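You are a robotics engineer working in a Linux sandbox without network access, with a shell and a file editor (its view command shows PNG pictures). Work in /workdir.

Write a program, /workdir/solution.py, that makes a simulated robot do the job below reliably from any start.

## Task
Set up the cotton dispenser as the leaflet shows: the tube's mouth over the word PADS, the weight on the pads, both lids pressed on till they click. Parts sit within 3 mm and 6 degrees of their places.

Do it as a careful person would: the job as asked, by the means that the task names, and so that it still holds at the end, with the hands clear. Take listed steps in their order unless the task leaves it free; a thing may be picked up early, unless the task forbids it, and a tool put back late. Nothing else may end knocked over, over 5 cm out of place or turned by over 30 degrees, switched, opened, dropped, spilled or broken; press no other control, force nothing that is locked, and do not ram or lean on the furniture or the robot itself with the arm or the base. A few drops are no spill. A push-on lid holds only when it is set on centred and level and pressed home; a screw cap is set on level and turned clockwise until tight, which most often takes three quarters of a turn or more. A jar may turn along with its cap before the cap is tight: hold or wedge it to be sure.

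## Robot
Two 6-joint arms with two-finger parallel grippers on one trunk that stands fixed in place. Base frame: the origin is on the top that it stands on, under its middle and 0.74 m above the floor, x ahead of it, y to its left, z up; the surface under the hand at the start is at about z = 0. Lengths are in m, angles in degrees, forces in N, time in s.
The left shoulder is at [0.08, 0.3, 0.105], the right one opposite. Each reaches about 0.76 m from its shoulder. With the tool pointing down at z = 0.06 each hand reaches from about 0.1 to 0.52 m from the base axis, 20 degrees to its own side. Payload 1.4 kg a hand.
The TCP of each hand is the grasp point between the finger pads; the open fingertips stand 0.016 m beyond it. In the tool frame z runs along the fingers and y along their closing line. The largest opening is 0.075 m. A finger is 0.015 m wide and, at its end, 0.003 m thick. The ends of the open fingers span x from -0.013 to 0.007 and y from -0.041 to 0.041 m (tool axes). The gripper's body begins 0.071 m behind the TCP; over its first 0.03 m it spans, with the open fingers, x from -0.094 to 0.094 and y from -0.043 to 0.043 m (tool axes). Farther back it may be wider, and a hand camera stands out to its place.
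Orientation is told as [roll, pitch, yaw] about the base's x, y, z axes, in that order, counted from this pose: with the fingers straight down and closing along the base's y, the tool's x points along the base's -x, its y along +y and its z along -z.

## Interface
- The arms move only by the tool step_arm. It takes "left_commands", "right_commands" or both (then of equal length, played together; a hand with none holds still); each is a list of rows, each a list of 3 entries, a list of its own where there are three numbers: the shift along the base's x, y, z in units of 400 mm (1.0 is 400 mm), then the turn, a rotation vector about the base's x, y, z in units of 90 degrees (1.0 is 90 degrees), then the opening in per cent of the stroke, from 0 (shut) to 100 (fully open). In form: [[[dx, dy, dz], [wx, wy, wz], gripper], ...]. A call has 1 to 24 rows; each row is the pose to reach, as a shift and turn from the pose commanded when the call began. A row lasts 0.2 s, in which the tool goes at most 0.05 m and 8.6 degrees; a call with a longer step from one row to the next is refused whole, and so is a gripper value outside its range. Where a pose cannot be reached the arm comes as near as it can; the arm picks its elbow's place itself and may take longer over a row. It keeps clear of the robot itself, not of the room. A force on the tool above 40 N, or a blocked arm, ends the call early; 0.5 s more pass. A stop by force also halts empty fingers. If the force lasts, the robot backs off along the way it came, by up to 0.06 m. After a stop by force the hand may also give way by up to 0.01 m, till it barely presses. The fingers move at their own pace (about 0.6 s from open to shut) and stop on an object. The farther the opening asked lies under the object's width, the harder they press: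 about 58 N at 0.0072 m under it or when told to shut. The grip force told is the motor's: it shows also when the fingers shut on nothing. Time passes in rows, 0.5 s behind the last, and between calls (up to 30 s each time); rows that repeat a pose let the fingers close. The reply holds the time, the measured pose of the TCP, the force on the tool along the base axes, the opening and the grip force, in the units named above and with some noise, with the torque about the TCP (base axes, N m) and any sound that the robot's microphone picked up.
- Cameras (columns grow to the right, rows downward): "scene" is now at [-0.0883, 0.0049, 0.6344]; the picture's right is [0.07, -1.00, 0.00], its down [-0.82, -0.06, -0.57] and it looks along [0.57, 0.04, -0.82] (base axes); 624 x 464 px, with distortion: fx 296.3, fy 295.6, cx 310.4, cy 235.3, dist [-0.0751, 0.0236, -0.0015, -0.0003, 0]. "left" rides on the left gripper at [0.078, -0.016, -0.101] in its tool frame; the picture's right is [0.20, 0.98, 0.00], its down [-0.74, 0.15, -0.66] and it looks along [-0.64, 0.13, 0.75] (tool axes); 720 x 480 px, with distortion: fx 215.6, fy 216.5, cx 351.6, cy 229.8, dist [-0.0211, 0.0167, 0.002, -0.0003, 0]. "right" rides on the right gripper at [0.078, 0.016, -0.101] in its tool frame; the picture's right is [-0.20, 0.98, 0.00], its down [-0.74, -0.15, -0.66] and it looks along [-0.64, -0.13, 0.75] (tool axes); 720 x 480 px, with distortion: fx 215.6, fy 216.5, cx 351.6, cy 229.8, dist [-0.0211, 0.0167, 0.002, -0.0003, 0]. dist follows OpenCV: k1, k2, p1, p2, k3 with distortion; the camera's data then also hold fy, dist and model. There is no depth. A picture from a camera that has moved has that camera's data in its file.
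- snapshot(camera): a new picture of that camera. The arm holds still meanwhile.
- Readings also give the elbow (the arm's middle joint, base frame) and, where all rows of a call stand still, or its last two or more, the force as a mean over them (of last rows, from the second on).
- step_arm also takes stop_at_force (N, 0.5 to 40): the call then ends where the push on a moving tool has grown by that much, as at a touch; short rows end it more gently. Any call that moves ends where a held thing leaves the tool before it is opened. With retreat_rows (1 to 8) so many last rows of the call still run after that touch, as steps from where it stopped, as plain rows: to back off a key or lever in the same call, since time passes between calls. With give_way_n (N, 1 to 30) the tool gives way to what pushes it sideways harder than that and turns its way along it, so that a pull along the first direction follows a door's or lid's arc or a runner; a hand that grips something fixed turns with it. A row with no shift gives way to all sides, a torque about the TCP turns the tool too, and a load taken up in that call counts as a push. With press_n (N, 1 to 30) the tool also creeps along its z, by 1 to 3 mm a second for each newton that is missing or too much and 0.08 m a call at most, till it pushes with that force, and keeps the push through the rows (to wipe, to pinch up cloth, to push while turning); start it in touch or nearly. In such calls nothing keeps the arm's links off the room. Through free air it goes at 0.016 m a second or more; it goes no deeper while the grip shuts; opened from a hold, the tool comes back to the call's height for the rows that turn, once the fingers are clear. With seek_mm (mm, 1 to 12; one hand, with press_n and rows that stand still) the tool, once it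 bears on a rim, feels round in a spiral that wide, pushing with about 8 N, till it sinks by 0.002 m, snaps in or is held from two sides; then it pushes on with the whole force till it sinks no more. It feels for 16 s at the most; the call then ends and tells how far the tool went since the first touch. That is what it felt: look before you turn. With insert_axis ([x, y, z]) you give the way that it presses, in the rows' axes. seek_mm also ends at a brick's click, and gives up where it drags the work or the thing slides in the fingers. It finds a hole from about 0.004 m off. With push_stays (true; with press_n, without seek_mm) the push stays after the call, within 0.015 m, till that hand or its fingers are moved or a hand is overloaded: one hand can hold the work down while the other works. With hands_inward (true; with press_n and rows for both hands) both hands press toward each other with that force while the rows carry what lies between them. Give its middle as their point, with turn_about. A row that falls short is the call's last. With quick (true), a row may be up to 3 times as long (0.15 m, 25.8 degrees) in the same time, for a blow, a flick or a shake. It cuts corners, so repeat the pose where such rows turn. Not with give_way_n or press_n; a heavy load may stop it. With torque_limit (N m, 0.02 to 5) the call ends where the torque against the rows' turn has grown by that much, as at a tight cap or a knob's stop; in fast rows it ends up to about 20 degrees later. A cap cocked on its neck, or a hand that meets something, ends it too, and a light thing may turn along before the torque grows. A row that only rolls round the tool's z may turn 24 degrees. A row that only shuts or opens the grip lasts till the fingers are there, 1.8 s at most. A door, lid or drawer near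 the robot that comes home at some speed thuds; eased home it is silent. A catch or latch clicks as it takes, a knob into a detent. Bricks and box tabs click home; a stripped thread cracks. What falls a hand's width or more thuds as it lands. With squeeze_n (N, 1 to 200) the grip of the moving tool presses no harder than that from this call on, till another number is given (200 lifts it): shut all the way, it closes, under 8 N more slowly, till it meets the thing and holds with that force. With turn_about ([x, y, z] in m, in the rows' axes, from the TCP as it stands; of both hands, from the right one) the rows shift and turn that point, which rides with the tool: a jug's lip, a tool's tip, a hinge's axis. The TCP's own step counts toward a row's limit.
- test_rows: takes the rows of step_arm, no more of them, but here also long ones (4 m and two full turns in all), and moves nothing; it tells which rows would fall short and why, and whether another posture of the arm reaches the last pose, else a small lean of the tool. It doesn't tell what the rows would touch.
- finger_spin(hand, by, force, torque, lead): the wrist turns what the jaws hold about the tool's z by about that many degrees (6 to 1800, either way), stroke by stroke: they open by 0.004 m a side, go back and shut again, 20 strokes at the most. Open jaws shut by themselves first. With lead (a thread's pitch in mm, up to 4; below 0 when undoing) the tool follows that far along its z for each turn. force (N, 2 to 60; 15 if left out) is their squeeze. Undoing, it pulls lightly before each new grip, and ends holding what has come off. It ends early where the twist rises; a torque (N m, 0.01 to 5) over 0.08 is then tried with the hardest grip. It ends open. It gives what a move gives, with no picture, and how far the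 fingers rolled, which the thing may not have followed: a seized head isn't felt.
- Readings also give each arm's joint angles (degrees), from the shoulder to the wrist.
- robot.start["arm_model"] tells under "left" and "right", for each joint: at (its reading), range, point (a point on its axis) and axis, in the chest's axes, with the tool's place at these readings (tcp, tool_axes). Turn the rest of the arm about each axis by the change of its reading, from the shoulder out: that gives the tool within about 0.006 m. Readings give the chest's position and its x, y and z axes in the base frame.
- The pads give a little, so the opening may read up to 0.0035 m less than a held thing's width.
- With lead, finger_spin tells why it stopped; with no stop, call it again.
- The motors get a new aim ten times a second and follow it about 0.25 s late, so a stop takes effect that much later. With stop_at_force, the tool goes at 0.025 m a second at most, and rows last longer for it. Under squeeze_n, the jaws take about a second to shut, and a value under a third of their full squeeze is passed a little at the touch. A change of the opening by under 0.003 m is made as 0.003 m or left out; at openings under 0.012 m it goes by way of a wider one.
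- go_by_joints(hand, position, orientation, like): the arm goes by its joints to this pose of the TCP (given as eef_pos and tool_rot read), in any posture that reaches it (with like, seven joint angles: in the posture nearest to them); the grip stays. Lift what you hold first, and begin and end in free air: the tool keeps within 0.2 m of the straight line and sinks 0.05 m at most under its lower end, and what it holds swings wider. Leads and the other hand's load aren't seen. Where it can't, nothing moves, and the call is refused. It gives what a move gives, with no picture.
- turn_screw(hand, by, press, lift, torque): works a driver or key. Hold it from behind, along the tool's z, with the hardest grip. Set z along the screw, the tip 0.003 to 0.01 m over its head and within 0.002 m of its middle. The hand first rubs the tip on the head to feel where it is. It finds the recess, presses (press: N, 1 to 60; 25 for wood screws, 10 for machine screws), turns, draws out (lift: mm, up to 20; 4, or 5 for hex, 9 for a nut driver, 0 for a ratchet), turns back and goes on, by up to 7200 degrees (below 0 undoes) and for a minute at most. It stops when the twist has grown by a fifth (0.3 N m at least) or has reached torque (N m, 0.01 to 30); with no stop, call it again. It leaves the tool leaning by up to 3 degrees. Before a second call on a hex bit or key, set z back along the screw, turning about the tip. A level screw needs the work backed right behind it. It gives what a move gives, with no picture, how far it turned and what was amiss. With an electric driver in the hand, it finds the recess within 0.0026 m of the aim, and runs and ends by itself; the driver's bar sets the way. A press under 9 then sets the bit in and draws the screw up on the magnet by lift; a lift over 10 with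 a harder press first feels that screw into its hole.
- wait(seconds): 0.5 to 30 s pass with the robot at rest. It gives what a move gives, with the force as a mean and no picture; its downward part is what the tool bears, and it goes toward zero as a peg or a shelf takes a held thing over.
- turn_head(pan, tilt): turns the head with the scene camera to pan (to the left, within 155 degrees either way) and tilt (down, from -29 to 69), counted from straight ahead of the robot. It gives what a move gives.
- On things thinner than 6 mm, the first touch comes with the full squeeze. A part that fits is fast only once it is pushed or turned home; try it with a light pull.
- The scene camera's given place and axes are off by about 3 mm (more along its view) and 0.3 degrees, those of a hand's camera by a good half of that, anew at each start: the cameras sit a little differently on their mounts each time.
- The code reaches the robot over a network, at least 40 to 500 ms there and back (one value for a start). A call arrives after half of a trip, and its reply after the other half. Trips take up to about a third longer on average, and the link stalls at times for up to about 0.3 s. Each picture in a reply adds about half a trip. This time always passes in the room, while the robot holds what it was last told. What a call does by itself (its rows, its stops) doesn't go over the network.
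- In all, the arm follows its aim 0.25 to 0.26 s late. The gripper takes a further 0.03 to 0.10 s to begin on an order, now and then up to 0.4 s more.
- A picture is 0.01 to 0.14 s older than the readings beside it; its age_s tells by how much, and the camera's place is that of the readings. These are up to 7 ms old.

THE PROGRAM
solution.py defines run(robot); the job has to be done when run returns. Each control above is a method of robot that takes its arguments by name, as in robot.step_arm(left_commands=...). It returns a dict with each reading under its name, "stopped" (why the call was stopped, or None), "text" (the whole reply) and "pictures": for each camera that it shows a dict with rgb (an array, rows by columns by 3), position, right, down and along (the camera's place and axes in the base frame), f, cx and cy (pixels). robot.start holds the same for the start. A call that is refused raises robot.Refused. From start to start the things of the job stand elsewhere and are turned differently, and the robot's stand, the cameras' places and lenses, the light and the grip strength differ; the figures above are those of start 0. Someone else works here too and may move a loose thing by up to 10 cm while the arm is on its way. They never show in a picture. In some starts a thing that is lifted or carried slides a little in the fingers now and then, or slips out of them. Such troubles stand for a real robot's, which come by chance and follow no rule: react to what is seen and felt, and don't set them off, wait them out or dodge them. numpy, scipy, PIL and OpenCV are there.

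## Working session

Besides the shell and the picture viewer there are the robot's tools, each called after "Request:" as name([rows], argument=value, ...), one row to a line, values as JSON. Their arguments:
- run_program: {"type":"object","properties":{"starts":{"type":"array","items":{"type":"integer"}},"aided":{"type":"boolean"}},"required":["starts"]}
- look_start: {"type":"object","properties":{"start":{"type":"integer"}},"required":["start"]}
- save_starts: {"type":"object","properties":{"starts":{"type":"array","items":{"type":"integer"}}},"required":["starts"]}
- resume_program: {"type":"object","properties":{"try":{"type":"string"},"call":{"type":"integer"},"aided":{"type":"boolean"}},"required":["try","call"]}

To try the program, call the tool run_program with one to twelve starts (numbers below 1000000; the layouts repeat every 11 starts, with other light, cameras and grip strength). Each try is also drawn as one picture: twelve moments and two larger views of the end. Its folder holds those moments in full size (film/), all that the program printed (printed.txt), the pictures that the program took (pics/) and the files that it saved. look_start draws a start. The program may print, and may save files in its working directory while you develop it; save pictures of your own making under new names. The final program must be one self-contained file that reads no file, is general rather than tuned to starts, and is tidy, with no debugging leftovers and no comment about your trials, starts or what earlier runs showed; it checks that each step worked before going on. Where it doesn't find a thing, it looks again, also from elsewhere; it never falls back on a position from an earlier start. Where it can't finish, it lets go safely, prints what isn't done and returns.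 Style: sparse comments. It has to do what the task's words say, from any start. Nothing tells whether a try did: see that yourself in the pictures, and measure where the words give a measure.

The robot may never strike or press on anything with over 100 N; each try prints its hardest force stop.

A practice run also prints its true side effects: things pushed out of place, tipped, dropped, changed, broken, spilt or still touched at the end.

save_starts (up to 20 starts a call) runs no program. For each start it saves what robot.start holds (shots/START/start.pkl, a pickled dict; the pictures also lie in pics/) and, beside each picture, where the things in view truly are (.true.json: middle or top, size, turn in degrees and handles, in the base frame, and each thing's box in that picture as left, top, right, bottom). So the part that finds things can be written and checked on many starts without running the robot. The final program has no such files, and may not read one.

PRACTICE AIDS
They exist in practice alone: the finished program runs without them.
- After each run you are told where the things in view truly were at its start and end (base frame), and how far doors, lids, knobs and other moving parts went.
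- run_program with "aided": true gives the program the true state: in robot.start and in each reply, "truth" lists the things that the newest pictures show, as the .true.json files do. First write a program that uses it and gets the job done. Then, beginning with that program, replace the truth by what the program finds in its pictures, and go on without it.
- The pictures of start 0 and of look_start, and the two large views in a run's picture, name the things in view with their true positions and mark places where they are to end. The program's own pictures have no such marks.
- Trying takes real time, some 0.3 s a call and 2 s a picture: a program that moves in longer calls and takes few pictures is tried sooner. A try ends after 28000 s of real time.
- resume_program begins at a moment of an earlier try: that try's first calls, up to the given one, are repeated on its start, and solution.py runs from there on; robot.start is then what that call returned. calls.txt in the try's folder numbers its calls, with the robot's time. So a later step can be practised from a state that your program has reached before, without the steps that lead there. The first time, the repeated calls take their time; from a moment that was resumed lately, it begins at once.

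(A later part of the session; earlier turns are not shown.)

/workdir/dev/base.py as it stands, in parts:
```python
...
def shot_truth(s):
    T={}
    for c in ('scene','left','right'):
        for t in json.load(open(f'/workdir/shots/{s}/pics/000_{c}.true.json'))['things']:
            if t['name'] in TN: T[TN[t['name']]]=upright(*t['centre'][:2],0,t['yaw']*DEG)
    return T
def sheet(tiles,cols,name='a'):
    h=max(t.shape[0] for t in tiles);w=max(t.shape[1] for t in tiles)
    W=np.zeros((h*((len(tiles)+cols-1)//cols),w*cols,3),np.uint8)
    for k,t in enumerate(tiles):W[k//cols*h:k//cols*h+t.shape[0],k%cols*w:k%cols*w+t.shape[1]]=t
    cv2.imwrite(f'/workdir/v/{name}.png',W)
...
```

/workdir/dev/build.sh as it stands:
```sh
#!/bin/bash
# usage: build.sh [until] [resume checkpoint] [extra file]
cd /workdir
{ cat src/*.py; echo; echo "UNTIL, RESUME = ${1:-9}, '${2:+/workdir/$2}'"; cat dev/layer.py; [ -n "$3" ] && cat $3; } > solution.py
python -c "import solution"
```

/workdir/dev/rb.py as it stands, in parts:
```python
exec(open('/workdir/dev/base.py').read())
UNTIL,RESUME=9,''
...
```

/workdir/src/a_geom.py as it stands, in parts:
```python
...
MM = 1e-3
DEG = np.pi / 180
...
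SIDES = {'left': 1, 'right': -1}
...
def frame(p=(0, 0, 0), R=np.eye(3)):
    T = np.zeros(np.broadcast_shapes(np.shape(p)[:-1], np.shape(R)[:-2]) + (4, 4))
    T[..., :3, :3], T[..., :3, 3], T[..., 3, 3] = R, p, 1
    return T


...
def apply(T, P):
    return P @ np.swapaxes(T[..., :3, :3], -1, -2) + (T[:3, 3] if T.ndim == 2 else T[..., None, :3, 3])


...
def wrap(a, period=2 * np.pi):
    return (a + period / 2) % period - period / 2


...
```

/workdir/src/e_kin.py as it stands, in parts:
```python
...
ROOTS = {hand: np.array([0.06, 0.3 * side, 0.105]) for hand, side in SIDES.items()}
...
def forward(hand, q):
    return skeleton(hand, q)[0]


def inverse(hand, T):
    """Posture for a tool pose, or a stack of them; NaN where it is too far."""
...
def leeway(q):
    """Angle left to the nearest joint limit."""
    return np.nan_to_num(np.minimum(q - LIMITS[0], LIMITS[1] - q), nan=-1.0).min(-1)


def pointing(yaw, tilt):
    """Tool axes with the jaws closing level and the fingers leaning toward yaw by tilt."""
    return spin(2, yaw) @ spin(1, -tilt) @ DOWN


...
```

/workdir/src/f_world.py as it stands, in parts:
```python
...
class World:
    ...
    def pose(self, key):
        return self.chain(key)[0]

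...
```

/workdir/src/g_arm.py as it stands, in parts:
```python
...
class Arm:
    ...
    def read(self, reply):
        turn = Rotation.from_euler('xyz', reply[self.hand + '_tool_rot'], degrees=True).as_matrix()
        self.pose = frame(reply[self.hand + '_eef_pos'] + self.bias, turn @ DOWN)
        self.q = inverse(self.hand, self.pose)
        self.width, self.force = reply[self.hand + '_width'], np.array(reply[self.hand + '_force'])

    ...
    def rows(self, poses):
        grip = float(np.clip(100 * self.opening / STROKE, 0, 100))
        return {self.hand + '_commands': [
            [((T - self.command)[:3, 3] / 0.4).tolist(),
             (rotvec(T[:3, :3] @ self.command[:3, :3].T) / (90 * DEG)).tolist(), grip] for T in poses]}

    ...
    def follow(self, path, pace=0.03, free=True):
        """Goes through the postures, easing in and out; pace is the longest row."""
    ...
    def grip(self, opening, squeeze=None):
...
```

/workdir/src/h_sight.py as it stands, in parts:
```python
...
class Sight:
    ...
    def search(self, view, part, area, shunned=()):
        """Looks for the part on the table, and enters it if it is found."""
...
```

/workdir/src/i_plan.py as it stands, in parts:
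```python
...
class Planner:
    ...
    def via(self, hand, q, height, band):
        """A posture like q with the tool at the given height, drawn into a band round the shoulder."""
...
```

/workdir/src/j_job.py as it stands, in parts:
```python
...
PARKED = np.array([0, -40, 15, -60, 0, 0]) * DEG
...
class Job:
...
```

```bash
cd /workdir && grep -v "stroke\|obs left block" runs/011_start0/out.txt | cut -c1-170 | uniq -w 5 -c | cut -c8- | head -5; grep -v "stroke\|obs left block\|follow" runs/011_start0/out.txt | cut -c1-190 | head -70
```

```text
 [59 142] == install pad stack real 102s
 [62 148]    follow left to [ 11. -29.  40. -28.  10.  23.] miss [-0.05  0.07  0.15 -0.16 -0.05 -0.27] mm [ 0.1 -0.1 -0.8] F [ 0.8 -0.1 -0.2]
 [63 148]     obs left pad stack True q0.83 s2 n81 q0.83 s1 n81 d [-2.2  0.2  0.5  0.4  0.2  0. ] err [1.4 3.5 0. ] 0.0
 [64 151]    follow left to [ 11. -29.  47. -36.  11.  24.] miss [ 0.14  0.16 -0.22 -0.    0.1   0.07] mm [0.8 0.8 0.7] F [1.6 0.7 0.5]
 [65 151]     obs left pad stack True q0.74 s3 n80 q0.75 s0 n80 d [ 0.2 -1.1 -0.   0.1 -0.1  0. ] err [1.6 3.2 0. ] -0.0
[59 142] == install pad stack real 102s
[59 142] == pick pad stack real 102s
[63 148]     obs left pad stack True q0.83 s2 n81 q0.83 s1 n81 d [-2.2  0.2  0.5  0.4  0.2  0. ] err [1.4 3.5 0. ] 0.0
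[65 151]     obs left pad stack True q0.74 s3 n80 q0.75 s0 n80 d [ 0.2 -1.1 -0.   0.1 -0.1  0. ] err [1.6 3.2 0. ] -0.0
[68 158]   trim [ 0.76 -1.46 -6.66  0.43 -2.44 -0.21] -> [ 0.2   0.   -7.09  0.52 -2.36 -0.33]
[69 160]    bow 2.35 push 0 moved [ 0.1   1.56  0.07 -0.02 -0.1  -0.15] F [ 1.3 -0.3 -0.2]
[70 162]    bow 0.68 push 0 moved [-0.03  0.    0.04 -0.04  0.01  0.03] F [-0.9 -0.2 -0.2]
[71 164]    bow 0.61 push 0 moved [ 0.08  0.08 -0.01  0.   -0.06 -0.07] F [ 0.5 -0.6  0.7]
[71 164]   lower rest [-0.05  0.13  1.48 -0.47  1.55  0.25]
[73 168]    grip (0, 20) width 43.9 17.4
[74 171] == place pad stack real 123s
[77 176]     obs left tube True q0.63 s0 n143 d [-0.1  0.  -0.2  0.   0.1 -0.1] err [0.8 0.7 1. ] -0.9
[77 176]     obs left pad stack True q0.76 s0 n64 q0.76 s0 n64 d [-0.1  0.4  0.2  0.3 -0.2  0. ] err [0.2 1.4 0.9] 0.0
[79 179]     obs left tube True q0.60 s0 n142 d [-0.  -0.  -0.2  0.1 -0.   0. ] err [0.8 0.6 0.9] -0.9
[79 179]     obs left pad stack True q0.71 s0 n64 q0.71 s0 n64 d [-0.   0.   0.1  0.  -0.  -0. ] err [0.3 1.1 1.5] 0.0
[81 184]   trim [ 0.96  2.12 -3.6  -0.48 -0.68  0.48] -> [ 0.08  0.18 -3.62 -1.09 -0.4   2.56]
[82 184]     obs left tube True q0.63 s0 n143 d [-0.   0.  -0.   0.1 -0.   0. ] err [0.8 0.6 0.8] -0.9
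[82 184]     obs left pad stack True q0.74 s0 n64 q0.75 s0 n64 d [-0.1  0.1  0.1  0.   0.  -0. ] err [0.2 1.  0.6] -0.0
[82 184]   trim [-0.06 -0.17 -3.77 -1.06 -0.48  2.57] -> [-0.06 -0.17 -3.77 -1.06 -0.48  2.57]
[83 187]    bow 1.32 push 0 moved [ 0.01  1.11  0.12 -0.04  0.01  0.01] F [ 1.7 -0.9 -0.7]
[83 187]   lower rest [ 0.11  0.28  0.6   1.26  1.   -2.54]
[84 192]   lower rest [ 0.26 -0.74  0.7  -0.05 -0.14 -0.29]
[85 192]     obs left tube True q0.62 s0 n132 d [-0.  -0.  -0.1 -0.   0.   0.1] err [0.8 0.6 0.8] -0.8
[85 192]     obs left pad stack True q0.51 s1 n64 q0.54 s0 n64 d [-0.1  0.1  0.1  0.  -0.   0. ] err [-0.1  1.2  0.7] -0.0
[86 194]    grip (0.053,) width 52.9 0.0
[88 196]     obs left tube True q0.57 s0 n142 d [-0. -0.  0.  0. -0. -0.] err [0.7 0.6 0.8] -0.8
[88 196]     obs left pad stack True q0.59 s6 n82 q0.60 s1 n82 d [ 0.2 -1.3 -0.1 -0.2  0.4 -0.1] err [0.2 1.5 0.8] -0.0
[88 196] == true in block [-60.2   1.2  51. ] yaw 0.0 est in home [ 0.93  0.83 17.98 -0.32 -0.24 59.61]
[88 196] == install weight real 153s
[88 196] == pick weight real 153s
[92 202]     obs left weight True q0.84 s0 n57 q0.84 s0 n57 d [ 0.6  0.6 -0.   0.   0.  -0.1] err [ 0.2  2.6 -0.5] -0.0
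[94 205]     obs left weight True q0.84 s1 n50 q0.85 s1 n50 d [-0.6  0.2  0.4 -0.  -0.1 -0. ] err [ 0.1  2.6 -0.5] -0.0
[96 209]   trim [ 1.36 -1.67 -6.38 -1.82 -1.67 -0.15] -> [-0.34  0.44 -6.69 -1.3  -1.3  -0.14]
[97 211]    bow 2.45 push 0 moved [-0.    1.93 -0.08  0.07  0.05 -0.02] F [ 1.9 -0.9 -1.7]
[98 214]    bow 0.68 push 0 moved [ 0.09  0.3  -0.01 -0.01 -0.11 -0.15] F [ 0.9 -1.5  0. ]
[98 214]   lower rest [ 0.94 -0.69  0.97  0.96  1.02  0.08]
[100 217]    grip (0, 40) width 12.9 36.9
[101 220] == place weight real 170s
[104 226]     obs left tube True q0.63 s0 n126 d [-0.1  0.   0.1  0.1 -0.1  0. ] err [0.4 0.7 0.8] -0.7
[104 226]     obs left weight True q0.73 s1 n40 q0.74 s0 n40 d [-0.3 -0.3  0.4 -0.  -0.1 -0. ] err [0.1 1.  1.1] 0.0
[106 228]     obs left tube True q0.63 s0 n124 d [-0.1  0.   0.1  0.  -0.   0. ] err [0.4 0.7 0.8] -0.7
[106 228]     obs left weight True q0.72 s0 n40 q0.73 s0 n40 d [-0.1  0.   0.1  0.  -0.  -0. ] err [0.  1.1 1.3] -0.0
[109 235]   trim [ 0.93  0.16 -2.96 -0.72 -0.94  0.3 ] -> [ 0.06 -0.32 -2.84 -0.78 -0.81  1.22]
[110 235]     obs left tube True q0.63 s1 n124 d [-0.1 -0.1  0.   0.  -0.   0. ] err [0.4 0.7 0.8] -0.7
[110 235]     obs left weight True q0.70 s0 n40 q0.74 s6 n44 d [-0.  0.  0.  0.  0. -0.] err [-0.1  1.4  1.2] 0.0
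[110 235]   trim [-0.02 -0.22 -2.85 -0.86 -0.74  1.2 ] -> [-0.02 -0.22 -2.85 -0.86 -0.74  1.2 ]
[111 238]    bow 1.17 push 0 moved [-0.07  1.14 -0.04  0.03  0.02  0.06] F [ 0.9  0.5 -1.2]
[111 238]   lower rest [ 0.15 -0.27  0.18  1.12  1.36 -1.2 ]
[112 242]   lower rest [-1.33 -0.24 -2.08  0.39  0.49 -0.3 ]
[113 242]     obs left tube True q0.58 s0 n128 d [-0.   0.   0.1  0.  -0.1  0. ] err [0.3 0.7 0.9] -0.7
[113 242]     obs left weight True q0.61 s0 n40 q0.62 s0 n41 d [-0.  -0.  -0.  -0.1  0.1  0. ] err [-0.2  1.1  1.1] -0.0
[114 244]    grip (0.021,) width 20.9 0.1
[116 247]     obs left tube True q0.67 s0 n137 d [ 0.1 -0.  -0.1  0.1 -0.   0. ] err [0.4 0.7 0.9] -0.7
[116 247]     obs left weight True q0.63 s1 n59 q0.63 s0 n59 d [-0.5 -0.4 -0.5  0.1 -0.1  0. ] err [0.7 1.1 0.8] 0.0
[116 247] == true in block [-60.   -1.1  95. ] yaw -0.0 est in home [  0.53  -0.22  83.44   0.12   0.02 112.13]
[116 247] == install round lid real 200s
[116 247] == pick round lid real 200s
[117 247]   short: left hand would fall short: row 1, 2 (row 1: the arm would meet the robot's body; short by 0.003 m and 1.0 degrees; another posture of the arm reaches the last pose)
[118 247]   short: left hand would fall short: row 2 (row 2: the arm would meet the robot's body; short by 0.035 m and 0.0 degrees; another posture of the arm reaches the last pose)
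[119 247]   short: left hand would fall short: row 2 (row 2: the arm would meet the robot's body; short by 0.031 m and 0.0 degrees; another posture of the arm reaches the last pose)
[120 247]   short: left hand would fall short: row 1, 2, 3 (row 1: the arm would meet the robot's body; short by 0.004 m and 1.0 degrees; another posture of the arm reaches the last pose)
[121 247]   short: left hand would fall short: row 1, 2 (row 1: the arm would meet the robot's body; short by 0.007 m and 0.0 degrees; another posture of the arm reaches the last pose)
[122 247]   short: left hand would fall short: row 1, 2, 3 (row 1: the arm would meet the robot's body; short by 0.005 m and 1.0 degrees; another posture of the arm reaches the last pose)
[123 247]   short: left hand would fall short: row 2 (row 2: the arm would meet the robot's body; short by 0.036 m and 0.0 degrees; another posture of the arm reaches the last pose)
[124 247]   short: left hand would fall short: row 2 (row 2: the arm would meet the robot's body; short by 0.023 m and 0.0 degrees; another posture of the arm reaches the last pose)
[125 247]   short: left hand would fall short: row 2 (row 2: the arm would meet the robot's body; short by 0.036 m and 0.0 degrees; another posture of the arm reaches the last pose)
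[126 247]   short: left hand would fall short: row 2, 3 (row 2: the arm would meet the robot's body; short by 0.038 m and 1.0 degrees; another posture of the arm reaches the last pose)
[127 247]   short: left hand would fall short: row 1, 2, 3 (row 1: the arm would meet the robot's body; short by 0.006 m and 2.0 degrees; another posture of the arm reaches the last pose)
[128 247]   short: left hand would fall short: row 2 (row 2: the arm would meet the robot's body; short by 0.037 m and 0.0 degrees; another posture of the arm reaches the last pose)
[129 247]   short: left hand would fall short: row 2 (row 2: the arm would meet the robot's body; short by 0.037 m and 0.0 degrees; another posture of the arm reaches the last pose)
```

```bash
cd /workdir && cat > dev/x1.py <<'EOF'

def run(robot):
    job=Job(robot);rng=np.random.default_rng(0);out=[]
    for hand,arm in job.arms.items():
        height=arm.pose[2,3]
        arm.follow([job.planner.via(hand,arm.q,height+dz,(0,1)) for dz in (0.02,0.04,0.06,0.08)]+[PARKED])
    t0=time.time()
    while time.time()-t0<420 and len(out)<2500:
        hand='left' if rng.random()<.7 else 'right';arm=job.arms[hand]
        b=rng.uniform(-85,60)*DEG*SIDES[hand];r=rng.uniform(.07,.2) if rng.random()<.75 else rng.uniform(.2,.4)
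        p=ROOTS[hand]*[1,1,0]+[r*np.cos(b),r*np.sin(b),rng.choice([.03,.03,.065,.1,.15])]
        T=frame(p,pointing(b+rng.uniform(-130,130)*DEG,rng.uniform(-10,40)*DEG))
        q=inverse(hand,T)
        if leeway(q)<2*DEG: continue
        path=np.linspace(PARKED+np.eye(6)[0]*q[0]*.5,q,4)
        out.append((hand,q,robot.test_rows(**arm.rows(forward(hand,path)))['text']))
    pickle.dump(out,open('tests.pkl','wb'));print(len(out))
EOF
dev/build.sh 9 "" dev/x1.py
```

```text
(no output)
```

Request:
run_program(starts=[0], aided=true)

```text
start 0: the program ran to its end; ended at 405 s after 1138 calls; force stops 0; side effects: none; picture: runs/012_start0/film.png
truly, at the start (base frame, m): dispenser block middle [0.355, 0.114, 0.014], turned -121.0 degrees; pad tube middle [0.324, 0.285, 0.059], turned -24.0 degrees; cotton pad stack middle [0.234, 0.347, 0.033], turned -112.0 degrees; steel weight middle [0.168, 0.183, 0.012], turned -74.0 degrees; square bud jar middle [0.499, -0.148, 0.044], turned -88.0 degrees; cotton bud sheaf middle [0.426, -0.297, 0.037], turned -82.0 degrees; toner bottle middle [0.511, -0.257, 0.053], turned -64.0 degrees; round bamboo lid middle [0.158, 0.347, 0.014], turned -84.0 degrees; square bamboo lid middle [0.207, -0.197, 0.014], turned -89.0 degrees; wipe drawer middle [0.445, -0.372, 0.015], turned -89.0 degrees; wipe drawer middle [0.29, -0.37, 0.015], turned -92.0 degrees; wipe drawer middle [0.285, -0.46, 0.015], turned -88.0 degrees; dispenser leaflet middle [0.595, 0.116, 0.133], turned -93.0 degrees; green unit frame middle [0.388, -0.555, 0.059], turned -90.0 degrees; drawer unit leaflet middle [0.599, -0.645, 0.133], turned -90.0 degrees
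truly, at the end (base frame, m): dispenser block middle [0.355, 0.114, 0.014], turned -121.0 degrees; pad tube middle [0.324, 0.285, 0.059], turned -24.0 degrees; cotton pad stack middle [0.234, 0.347, 0.033], turned -112.0 degrees; steel weight middle [0.168, 0.183, 0.012], turned -74.0 degrees; square bud jar middle [0.499, -0.148, 0.044], turned -88.0 degrees; cotton bud sheaf middle [0.426, -0.297, 0.037], turned -82.0 degrees; toner bottle middle [0.511, -0.257, 0.053], turned -64.0 degrees; round bamboo lid middle [0.158, 0.347, 0.014], turned -84.0 degrees; square bamboo lid middle [0.207, -0.197, 0.014], turned -89.0 degrees; wipe drawer middle [0.29, -0.37, 0.015], turned -92.0 degrees; wipe drawer middle [0.445, -0.372, 0.015], turned -89.0 degrees; wipe drawer middle [0.285, -0.46, 0.015], turned -88.0 degrees; green unit frame middle [0.388, -0.555, 0.059], turned -90.0 degrees; dispenser leaflet middle [0.595, 0.116, 0.133], turned -93.0 degrees
1136
```

```bash
cd /workdir && cat > dev/b3.py <<'EOF'
exec(open('dev/base.py').read())
import re,collections
O=pickle.load(open('runs/012_start0/tests.pkl','rb'))
print(collections.Counter(re.sub(r'[\d.]+','',t)[:140] for h,q,t in O).most_common(12))
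import matplotlib;matplotlib.use('Agg');import matplotlib.pyplot as plt
fig,ax=plt.subplots(2,2,figsize=(16,12))
for k,h in enumerate(SIDES):
    Q=np.array([q for hh,q,t in O if hh==h]);bad=np.array(['fall short' in t for hh,q,t in O if hh==h])
    T=forward(h,Q*[0,1,1,1,1,1]);eye=apply(T,np.array([[84,-17*SIDES[h],-109]])*MM)[:,0]-ROOTS[h]*[1,1,0]
    c=np.where(bad,'r','g')
    ax[k,0].scatter(eye[:,0],eye[:,1],c=c,s=(eye[:,2]*30)**2)
    ax[k,1].scatter(np.hypot(*(T[:,:2,3]-ROOTS[h][:2]).T),Q[:,5]/DEG,c=c,s=T[:,2,3]*300)
plt.tight_layout();plt.savefig('v/a.png',dpi=70)
EOF
python dev/b3.py
```

```text
[('every row is in reach', 779), ("left hand would fall short: row  (row : the arm would meet the robot's body; short by  m and  degrees; no clear posture reaches the last pos", 221), ("right hand would fall short: row  (row : the arm would meet the robot's body; short by  m and  degrees; no clear posture reaches the last po", 120), ("left hand would fall short: row ,  (row : the arm would meet the robot's body; short by  m and  degrees; no clear posture reaches the last p", 6), ("left hand would fall short: row  (row : the arm would meet the robot's body; short by  m and  degrees; another posture of the arm reaches th", 5), ("right hand would fall short: row ,  (row : the arm would meet the robot's body; short by  m and  degrees; no clear posture reaches the last ", 2), ('left hand would fall short: row  (row : joint  at its end ( is at the shoulder); short by  m and  degrees; another posture of the arm reache', 2), ("right hand would fall short: row  (row : the arm would meet the robot's body; short by  m and  degrees; another posture of the arm reaches t", 1)]Traceback (most recent call last):
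  File "/workdir/dev/b3.py", line 5, in <module>
    import matplotlib;matplotlib.use('Agg');import matplotlib.pyplot as plt
    ^^^^^^^^^^^^^^^^^
ModuleNotFoundError: No module named 'matplotlib'
```

View /workdir/v/a.png

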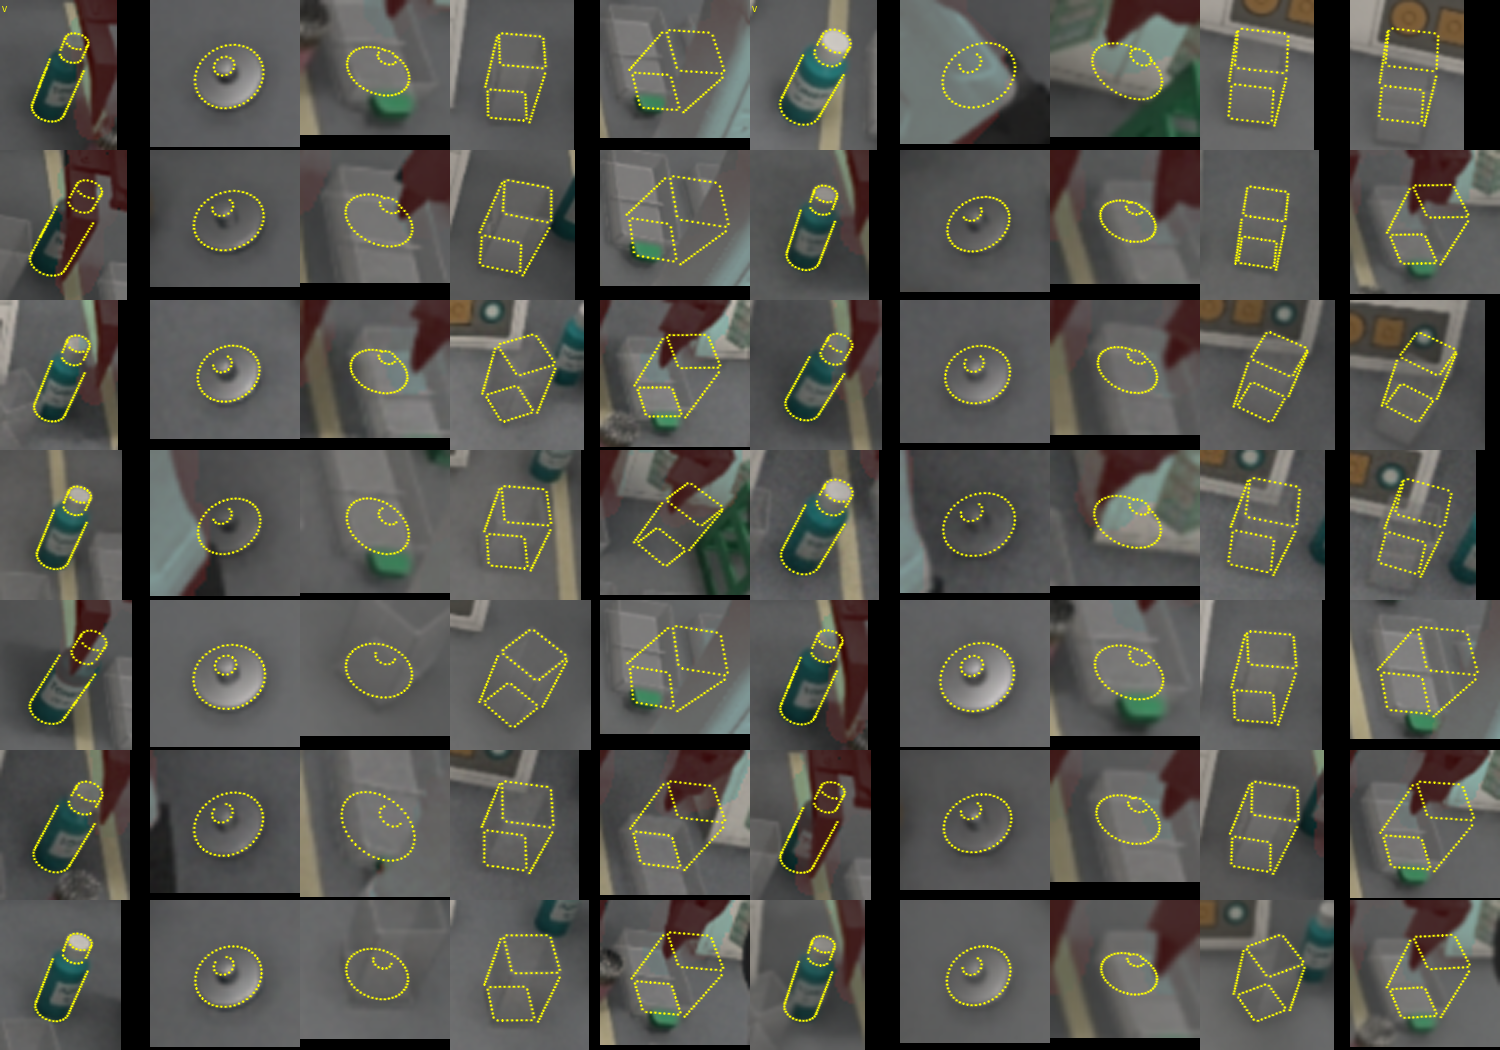

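```bash
cd /workdir && cat >> dev/base.py <<'EOF'
def scatter(x,y,bad,s=None,size=520):
    im=np.full((size,size,3),255,np.uint8);lo=np.array([x.min(),y.min()]);hi=np.array([x.max(),y.max()])
    for i in range(len(x)):
        u=(np.array([x[i],y[i]])-lo)/(hi-lo)*(size-60)+40
        cv2.circle(im,(int(u[0]),size-int(u[1])),int(3 if s is None else s[i]),(0,0,255) if bad[i] else (0,160,0),-1)
    for t in np.linspace(0,1,6):
        v=lo+(hi-lo)*t;k=int(t*(size-60)+40)
        cv2.putText(im,'%.3g'%v[0],(k-15,size-10),0,.35,0);cv2.putText(im,'%.3g'%v[1],(0,size-k),0,.35,0)
    return im
EOF
cat > dev/b3.py <<'EOF'
exec(open('dev/base.py').read())
O=pickle.load(open('runs/012_start0/tests.pkl','rb'));t_=[]
for k,h in enumerate(SIDES):
    Q=np.array([q for hh,q,t in O if hh==h]);bad=np.array(['body' in t for hh,q,t in O if hh==h])
    T=forward(h,Q*[0,1,1,1,1,1]);eye=apply(T,np.array([[84,-17*SIDES[h],-109]])*MM)[:,0]-ROOTS[h]*[1,1,0]
    t_+=[scatter(eye[:,0],eye[:,1],bad,eye[:,2]*20),scatter(np.hypot(eye[:,0],eye[:,1]),eye[:,2],bad),scatter(np.hypot(*(T[:,:2,3]-ROOTS[h][:2]).T),Q[:,5]/DEG,bad,2+T[:,2,3]*25)]
sheet(t_,3)
print([(q/DEG,t) for h,q,t in O if 'at its end' in t])
EOF
python dev/b3.py
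```

```text
[(array([ -88.1 ,  -23.78,   28.9 ,   -7.46,    5.64, -112.67]), 'left hand would fall short: row 4 (row 4: joint 4 at its end (1 is at the shoulder); short by 0.051 m and 182.0 degrees; another posture of the arm reaches the last pose)'), (array([ 70.99, -25.53,  28.91,  -4.09,  -1.76, 111.7 ]), 'left hand would fall short: row 4 (row 4: joint 4 at its end (1 is at the shoulder); short by 0.05 m and 185.0 degrees; another posture of the arm reaches the last pose)')]
```

View /workdir/v/a.png

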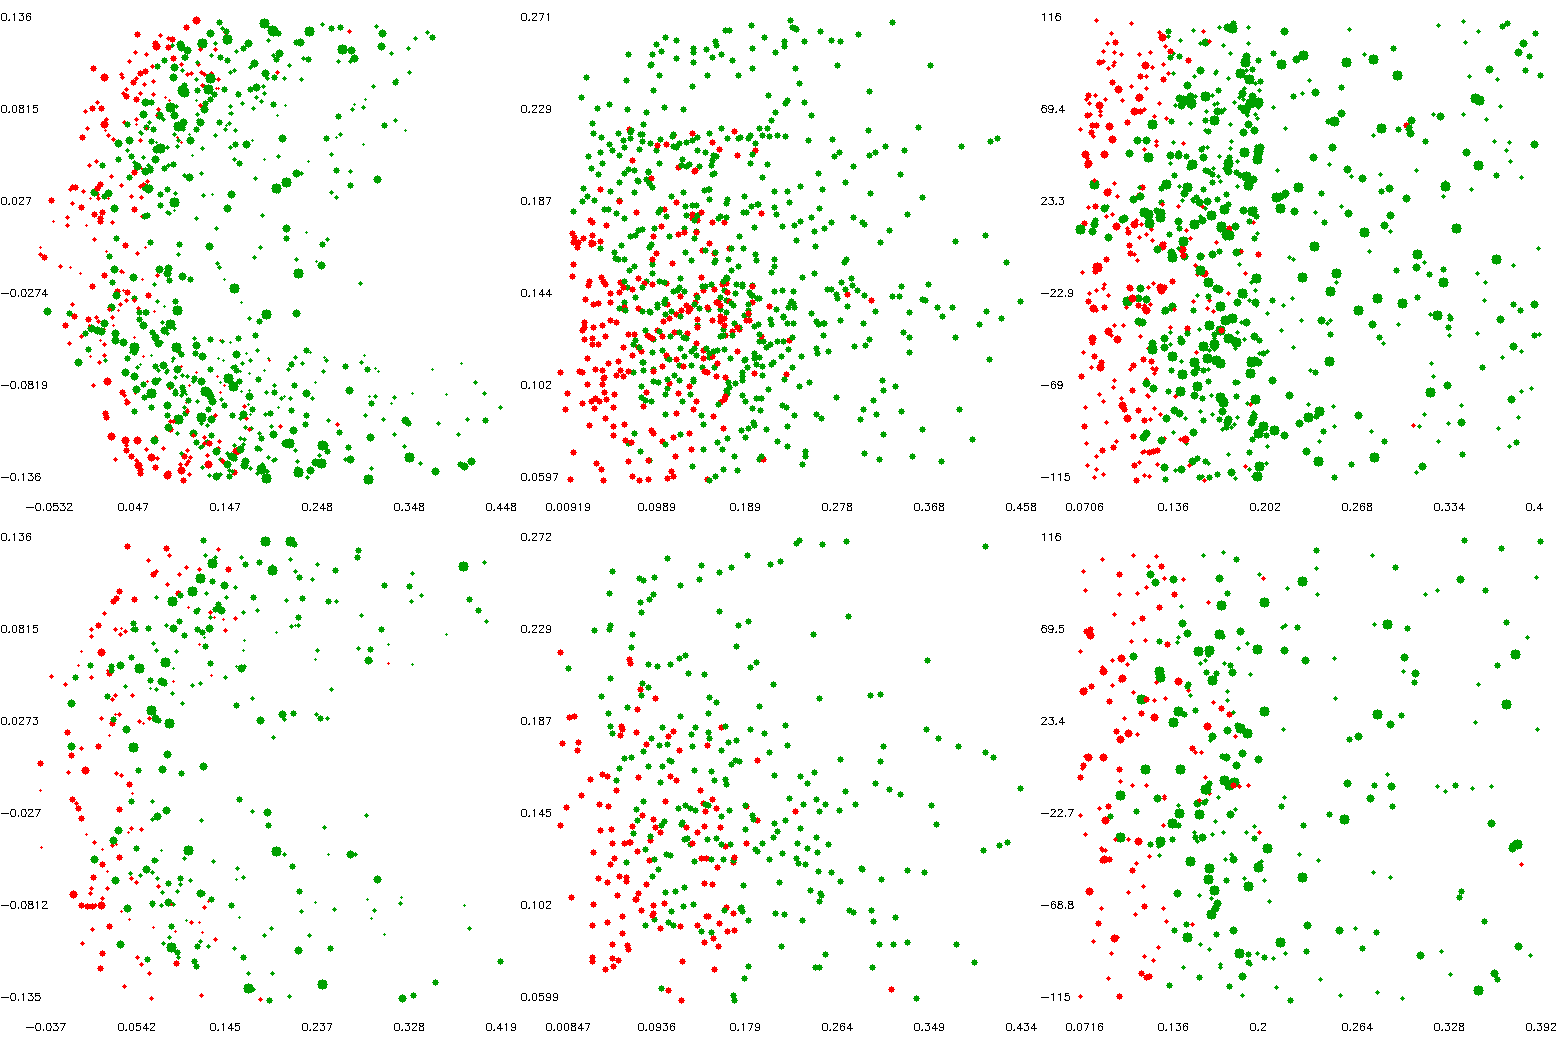

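```bash
cd /workdir && cat > dev/b3.py <<'EOF'
exec(open('dev/base.py').read())
O=pickle.load(open('runs/012_start0/tests.pkl','rb'));t_=[]
Q=np.array([q*([1]*6 if hh=='left' else [-1,1,1,1,-1,-1]) for hh,q,t in O]);bad=np.array(['body' in t for hh,q,t in O]);h='left'
T=forward(h,Q);P=T[:,:3,3]-ROOTS[h]*[1,1,0];r=np.hypot(P[:,0],P[:,1])
yaw=wrap(np.arctan2(-T[:,0,1],T[:,1,1])-np.arctan2(P[:,1],P[:,0]))/DEG
tilt=np.arcsin(-T[:,2,0])/DEG
for z in (.03,.065,.1):
    i=(abs(P[:,2]-z)<.001)&(r<.2)
    t_+=[scatter(P[i,0],P[i,1],bad[i]),scatter(r[i],yaw[i],bad[i],3+tilt[i]/10)]
sheet(t_[::2]+t_[1::2],3)
for s in range(20):
    print(s,[(p.name,(1000*(t[:2,3]*[1,np.sign(t[1,3])]-ROOTS['left'][:2])).round()) for p,t in shot_truth(s).items() if np.linalg.norm(np.abs(t[:2,3])-ROOTS['left'][:2])<.16])
EOF
python dev/b3.py
```

```text
0 [('weight', array([ 108., -117.])), ('round lid', array([98., 47.]))]
1 []
2 [('weight', array([120., -68.])), ('round lid', array([122.,  65.]))]
3 [('weight', array([126.,  22.]))]
4 []
5 [('weight', array([104., -21.]))]
6 [('weight', array([117., -62.]))]
7 [('weight', array([76., 83.]))]
8 [('round lid', array([106.,   7.]))]
9 [('bud sheaf', array([138., -74.])), ('round lid', array([102.,  10.]))]
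10 [('weight', array([145.,   3.])), ('bud sheaf', array([ 85., -66.]))]
11 [('weight', array([ 108., -117.])), ('round lid', array([98., 47.]))]
12 []
13 [('weight', array([120., -68.])), ('round lid', array([122.,  65.]))]
14 [('weight', array([126.,  22.]))]
15 []
16 [('weight', array([104., -21.]))]
17 [('weight', array([117., -62.]))]
18 [('weight', array([76., 83.]))]
19 [('round lid', array([106.,   7.]))]
```

View /workdir/v/a.png

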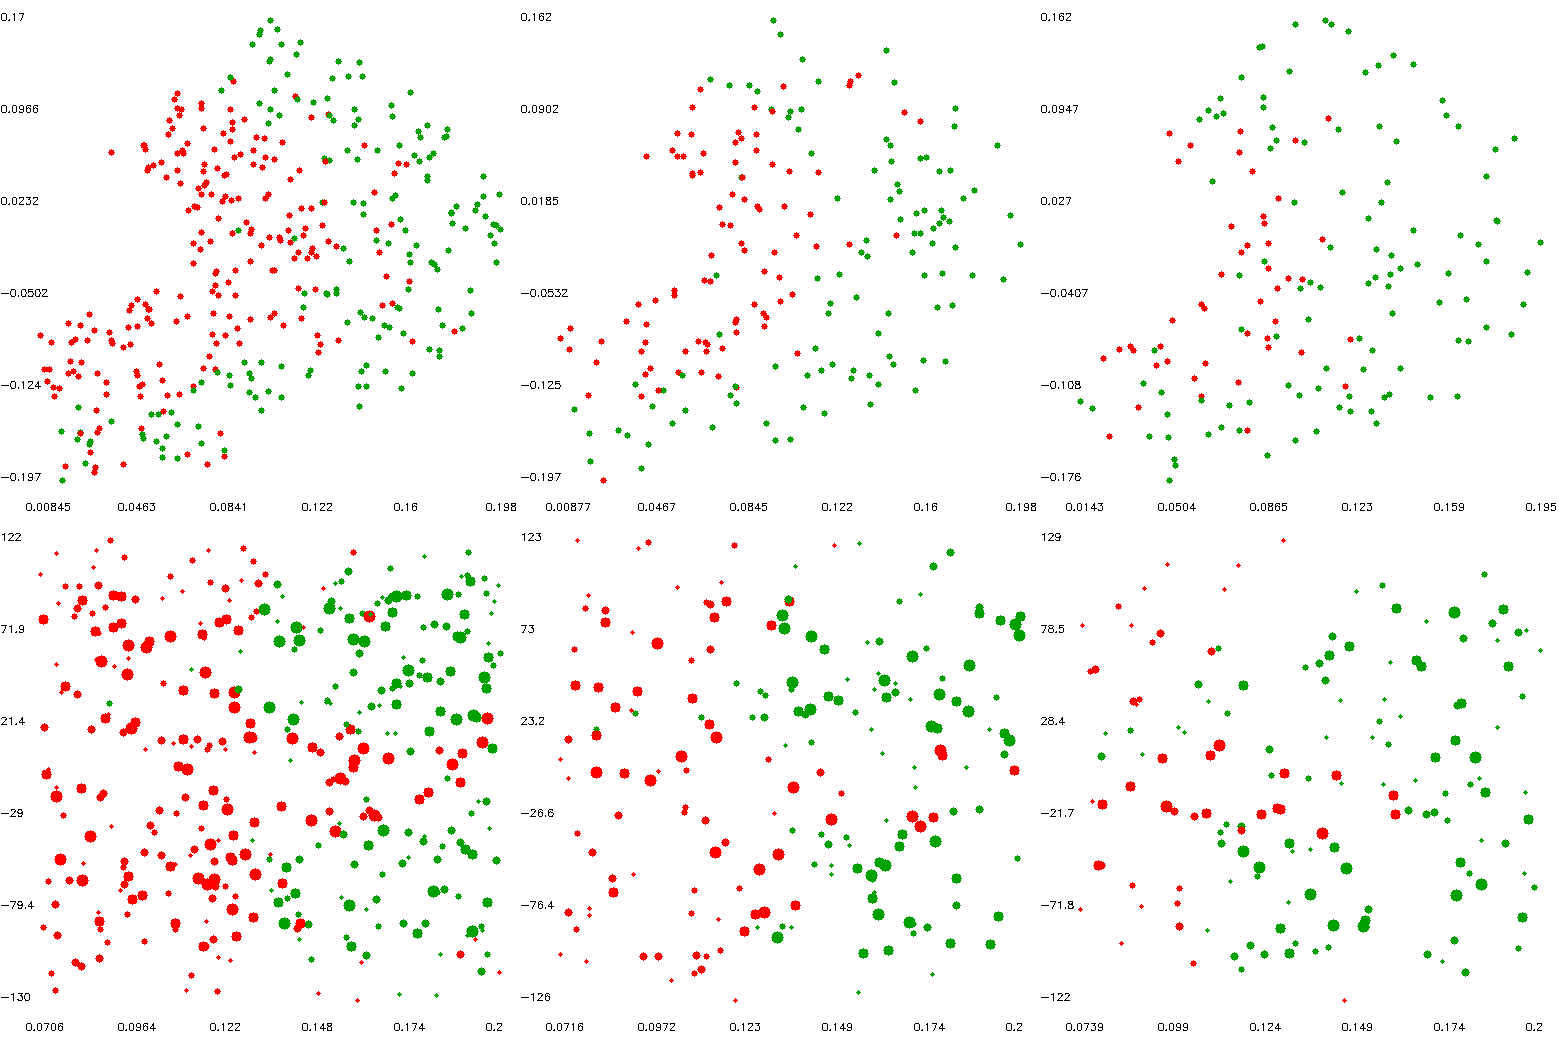

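```bash
cd /workdir && cat > dev/x1.py <<'EOF'

def run(robot):
    job=Job(robot);out=[]
    for hand,arm in job.arms.items():
        height=arm.pose[2,3]
        arm.follow([job.planner.via(hand,arm.q,height+dz,(0,1)) for dz in (0.02,0.04,0.06,0.08)]+[PARKED])
    hand='left';arm=job.arms[hand]
    arm.follow([inverse(hand,frame((.3,.3,.2),pointing(0,35*DEG)))])
    rs=np.r_[.22,.2,.18,.165,.15,np.arange(.14,.066,-.004)]
    for now,ask,b,z in ((75,30,0,30),(30,30,0,30),(30,30,40,30),(55,55,-40,66)):
        arm.grip(now*MM);arm.opening=ask*MM
        for yaw in range(-120,121,15):
            for tilt in ((5,15) if now==75 else (-10,-5,0,5,10,15,25,35)):
                T=frame(ROOTS[hand]*[1,1,0]+np.c_[rs*np.cos(b*DEG),rs*np.sin(b*DEG),0*rs+z*MM],pointing((b+yaw)*DEG,tilt*DEG))
                out.append(((now,ask,b,z),yaw,tilt,rs,robot.test_rows(**arm.rows(T))['text']))
    pickle.dump(out,open('tests.pkl','wb'));print(len(out))
EOF
dev/build.sh 9 "" dev/x1.py
```

```text
(no output)
```

Request:
run_program(starts=[0], aided=true)

```text
start 0: the program crashed; ended at 15 s after 4 calls; force stops 0; side effects: none; picture: runs/013_start0/film.png
truly, at the start (base frame, m): dispenser block middle [0.355, 0.114, 0.014], turned -121.0 degrees; pad tube middle [0.324, 0.285, 0.059], turned -24.0 degrees; cotton pad stack middle [0.234, 0.347, 0.033], turned -112.0 degrees; steel weight middle [0.168, 0.183, 0.012], turned -74.0 degrees; square bud jar middle [0.499, -0.148, 0.044], turned -88.0 degrees; cotton bud sheaf middle [0.426, -0.297, 0.037], turned -82.0 degrees; toner bottle middle [0.511, -0.257, 0.053], turned -64.0 degrees; round bamboo lid middle [0.158, 0.347, 0.014], turned -84.0 degrees; square bamboo lid middle [0.207,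 -0.197, 0.014], turned -89.0 degrees; wipe drawer middle [0.445, -0.372, 0.015], turned -89.0 degrees; wipe drawer middle [0.29, -0.37, 0.015], turned -92.0 degrees; wipe drawer middle [0.285, -0.46, 0.015], turned -88.0 degrees; dispenser leaflet middle [0.595, 0.116, 0.133], turned -93.0 degrees; green unit frame middle [0.388, -0.555, 0.059], turned -90.0 degrees; drawer unit leaflet middle [0.599, -0.645, 0.133], turned -90.0 degrees
truly, at the end (base frame, m): dispenser block middle [0.355, 0.114, 0.014], turned -121.0 degrees; pad tube middle [0.324, 0.285, 0.059], turned -24.0 degrees; cotton pad stack middle [0.234, 0.347, 0.033], turned -112.0 degrees; steel weight middle [0.168, 0.183, 0.012], turned -74.0 degrees; square bud jar middle [0.499, -0.148, 0.044], turned -88.0 degrees; cotton bud sheaf middle [0.426, -0.297, 0.037], turned -82.0 degrees; toner bottle middle [0.511, -0.257, 0.053], turned -64.0 degrees; round bamboo lid middle [0.158, 0.347, 0.014], turned -84.0 degrees; square bamboo lid middle [0.207, -0.197, 0.014], turned -89.0 degrees; dispenser leaflet middle [0.595, 0.116, 0.133], turned -93.0 degrees; wipe drawer middle [0.29, -0.37, 0.015], turned -92.0 degrees; wipe drawer middle [0.445, -0.372, 0.015], turned -89.0 degrees; wipe drawer middle [0.285, -0.46, 0.015], turned -88.0 degrees; green unit frame middle [0.388, -0.555, 0.059], turned -90.0 degrees
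Traceback (most recent call last):
  File "solution.py", line 1472, in run
    arm.grip(now*MM);arm.opening=ask*MM
    ~~~~~~~~^^^^^^^^
  File "solution.py", line 1386, in <lambda>
    setattr(cls, name, lambda s, *a, **k: f(lambda: orig(s, *a, **k), s, *a, **k))
                                          ~^^^^^^^^^^^^^^^^^^^^^^^^^^^^^^^^^^^^^^
  File "solution.py", line 1425, in _
    go(); L('   grip', a, 'width %.1f' % (s.width / MM), D.last[s.hand + '_grip_force'])
                                                         ~~~~~~^^^^^^^^^^^^^^^^^^^^^^^^
TypeError: 'NoneType' object is not subscriptable
```

```bash
cd /workdir && cat > dev/b4.py <<'EOF'
import pickle,re
O=pickle.load(open('runs/013_start0/tests.pkl','rb'))
print(O[40][4])
for key in dict.fromkeys(o[0] for o in O):
    print(key);print('    ',' '.join('%4d'%y for y in range(-120,121,15)))
    for tilt in dict.fromkeys(o[2] for o in O if o[0]==key):
        row=[]
        for o in O:
            if o[0]==key and o[2]==tilt:
                m=re.search(r'short: row (\d+)',o[4]);k=int(m.group(1))-1 if m else 24
                row.append('%3d%s'%(round(o[3][k-1]*1000) if k else 999,' ' if 'body' in o[4] else 'j'))
        print('%4d'%tilt,' '.join(row))
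EOF
python dev/b4.py
```

```text
Traceback (most recent call last):
  File "/workdir/dev/b4.py", line 2, in <module>
    O=pickle.load(open('runs/013_start0/tests.pkl','rb'))
                  ~~~~^^^^^^^^^^^^^^^^^^^^^^^^^^^^^^^^^^
FileNotFoundError: [Errno 2] No such file or directory: 'runs/013_start0/tests.pkl'
```

```bash
cd /workdir && { cat src/*.py; echo "import pickle,time"; cat dev/x1.py; } > solution.py; sed -i 's/013_/014_/' dev/b4.py; wc -l src/*.py | tail -1
```

```text
 1324 total
```

Request:
run_program(starts=[0], aided=true)

```text
start 0: the program ran to its end; ended at 173 s after 449 calls; force stops 0; side effects: none; picture: runs/014_start0/film.png
truly, at the start (base frame, m): dispenser block middle [0.355, 0.114, 0.014], turned -121.0 degrees; pad tube middle [0.324, 0.285, 0.059], turned -24.0 degrees; cotton pad stack middle [0.234, 0.347, 0.033], turned -112.0 degrees; steel weight middle [0.168, 0.183, 0.012], turned -74.0 degrees; square bud jar middle [0.499, -0.148, 0.044], turned -88.0 degrees; cotton bud sheaf middle [0.426, -0.297, 0.037], turned -82.0 degrees; toner bottle middle [0.511, -0.257, 0.053], turned -64.0 degrees; round bamboo lid middle [0.158, 0.347, 0.014], turned -84.0 degrees; square bamboo lid middle [0.207, -0.197, 0.014], turned -89.0 degrees; wipe drawer middle [0.445, -0.372, 0.015], turned -89.0 degrees; wipe drawer middle [0.29, -0.37, 0.015], turned -92.0 degrees; wipe drawer middle [0.285, -0.46, 0.015], turned -88.0 degrees; dispenser leaflet middle [0.595, 0.116, 0.133], turned -93.0 degrees; green unit frame middle [0.388, -0.555, 0.059], turned -90.0 degrees; drawer unit leaflet middle [0.599, -0.645, 0.133], turned -90.0 degrees
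truly, at the end (base frame, m): dispenser block middle [0.355, 0.114, 0.014], turned -121.0 degrees; pad tube middle [0.324, 0.285, 0.059], turned -24.0 degrees; cotton pad stack middle [0.234, 0.347, 0.033], turned -112.0 degrees; steel weight middle [0.168, 0.183, 0.012], turned -74.0 degrees; square bud jar middle [0.499, -0.148, 0.044], turned -88.0 degrees; cotton bud sheaf middle [0.426, -0.297, 0.037], turned -82.0 degrees; toner bottle middle [0.511, -0.257, 0.053], turned -64.0 degrees; round bamboo lid middle [0.158, 0.347, 0.014], turned -84.0 degrees; square bamboo lid middle [0.207, -0.197, 0.014], turned -89.0 degrees; dispenser leaflet middle [0.595, 0.116, 0.133], turned -93.0 degrees; wipe drawer middle [0.29, -0.37, 0.015], turned -92.0 degrees; wipe drawer middle [0.445, -0.372, 0.015], turned -89.0 degrees; wipe drawer middle [0.285, -0.46, 0.015], turned -88.0 degrees; green unit frame middle [0.388, -0.555, 0.059], turned -90.0 degrees
442
```

```bash
cd /workdir && python dev/b4.py
```

```text
left hand would fall short: row 1, 2, 3, 4, 5, 6, 7, 8, 9, 10, 11, 12, 13, 14, 15, 16, 17, 18, 19, 20, 21, 22, 23, 24 (row 1: joint 6 at its end (1 is at the shoulder); short by 0.017 m and 13.0 degrees; no clear posture reaches the last pose from here)
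(75, 30, 0, 30)
     -120 -105  -90  -75  -60  -45  -30  -15    0   15   30   45   60   75   90  105  120
   5 150  136  132  132  124  124  165  180  180  140   92  108  124  132  132  136  150 
  15 999j 136  132  132  132  128  180  200  200  165  120  120  132  136  132  136  999j
(30, 30, 0, 30)
     -120 -105  -90  -75  -60  -45  -30  -15    0   15   30   45   60   75   90  105  120
 -10 124  108  104  100   96  124  140  150  140  112   80   84   92  104  108  112  124 
  -5 124  112  104  104  100  120  150  165  150  120   80   88  100  104  112  112  124 
   0 128  112  108  104  104  116  165  165  165  128   84   96  104  108  112  112  124 
   5 124  112  108  108  108  124  165  180  180  140   92  100  108  112  112  112  124 
  10 124  112  108  108  112  128  165  180  180  150  108  108  112  112  112  112  124 
  15 999j 112  108  112  112  128  180  200  200  165  120  112  116  116  112  112  999j
  25 999j 132j 108  112  116  120  180  220  220  180  120  120  124  116  108  132j 999j
  35 999j 999j 128j 112  120  150  180  220  220  180  165  128  124  116  132j 999j 999j
(30, 30, 40, 30)
     -120 -105  -90  -75  -60  -45  -30  -15    0   15   30   45   60   75   90  105  120
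 -10 128  108  104  100   96  124  140  150  140  112   92   92   96  104  120  132  150 
  -5 124  112  104  104  100  120  150  165  150  120   92   92  100  108  116  128  132 
   0 128  112  108  108  104  116  165  165  165  132   92   96  104  108  112  120  124 
   5 128  112  108  108  108  124  165  180  180  140   96  100  108  112  112  116  124 
  10 124  112  108  112  112  128  165  180  200  150  112  108  112  112  112  112  124 
  15 999j 112  108  112  116  128  180  200  200  165  116  112  116  116  112  112  999j
  25 999j 136j 108  112  120  120  180  220  220  180  116  120  124  116  108  132j 999j
  35 999j 999j 132j 112  120  200  220  999  999  180  124  128  124  116  132j 999j 999j
(55, 55, -40, 66)
     -120 -105  -90  -75  -60  -45  -30  -15    0   15   30   45   60   75   90  105  120
 -10 140  120  112  108  104  100  116  120  116   84   80   92  104  112  116  120  140 
  -5 136  120  112  112  104  104  124  132  128   96   84   96  108  112  116  120  136 
   0 136  120  112  116  108  104  132  150  140  104   84  100  108  116  116  120  136 
   5 132  116  116  116  112  104  150  165  165  108   88  104  112  120  116  116  132 
  10 128  116  116  120  116  108  150  165  165  120   92  104  116  120  116  116  128 
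  15 999j 116  116  120  120  112  165  180  180  136   96  112  120  120  116  116  999j
  25 999j 132j 116  124  128  120  180  200  200  165  104  120  124  124  116  132j 999j
  35 999j 999j 128j 124  132  128  200  220  220  200  116  128  128  124  132j 999j 999j
```

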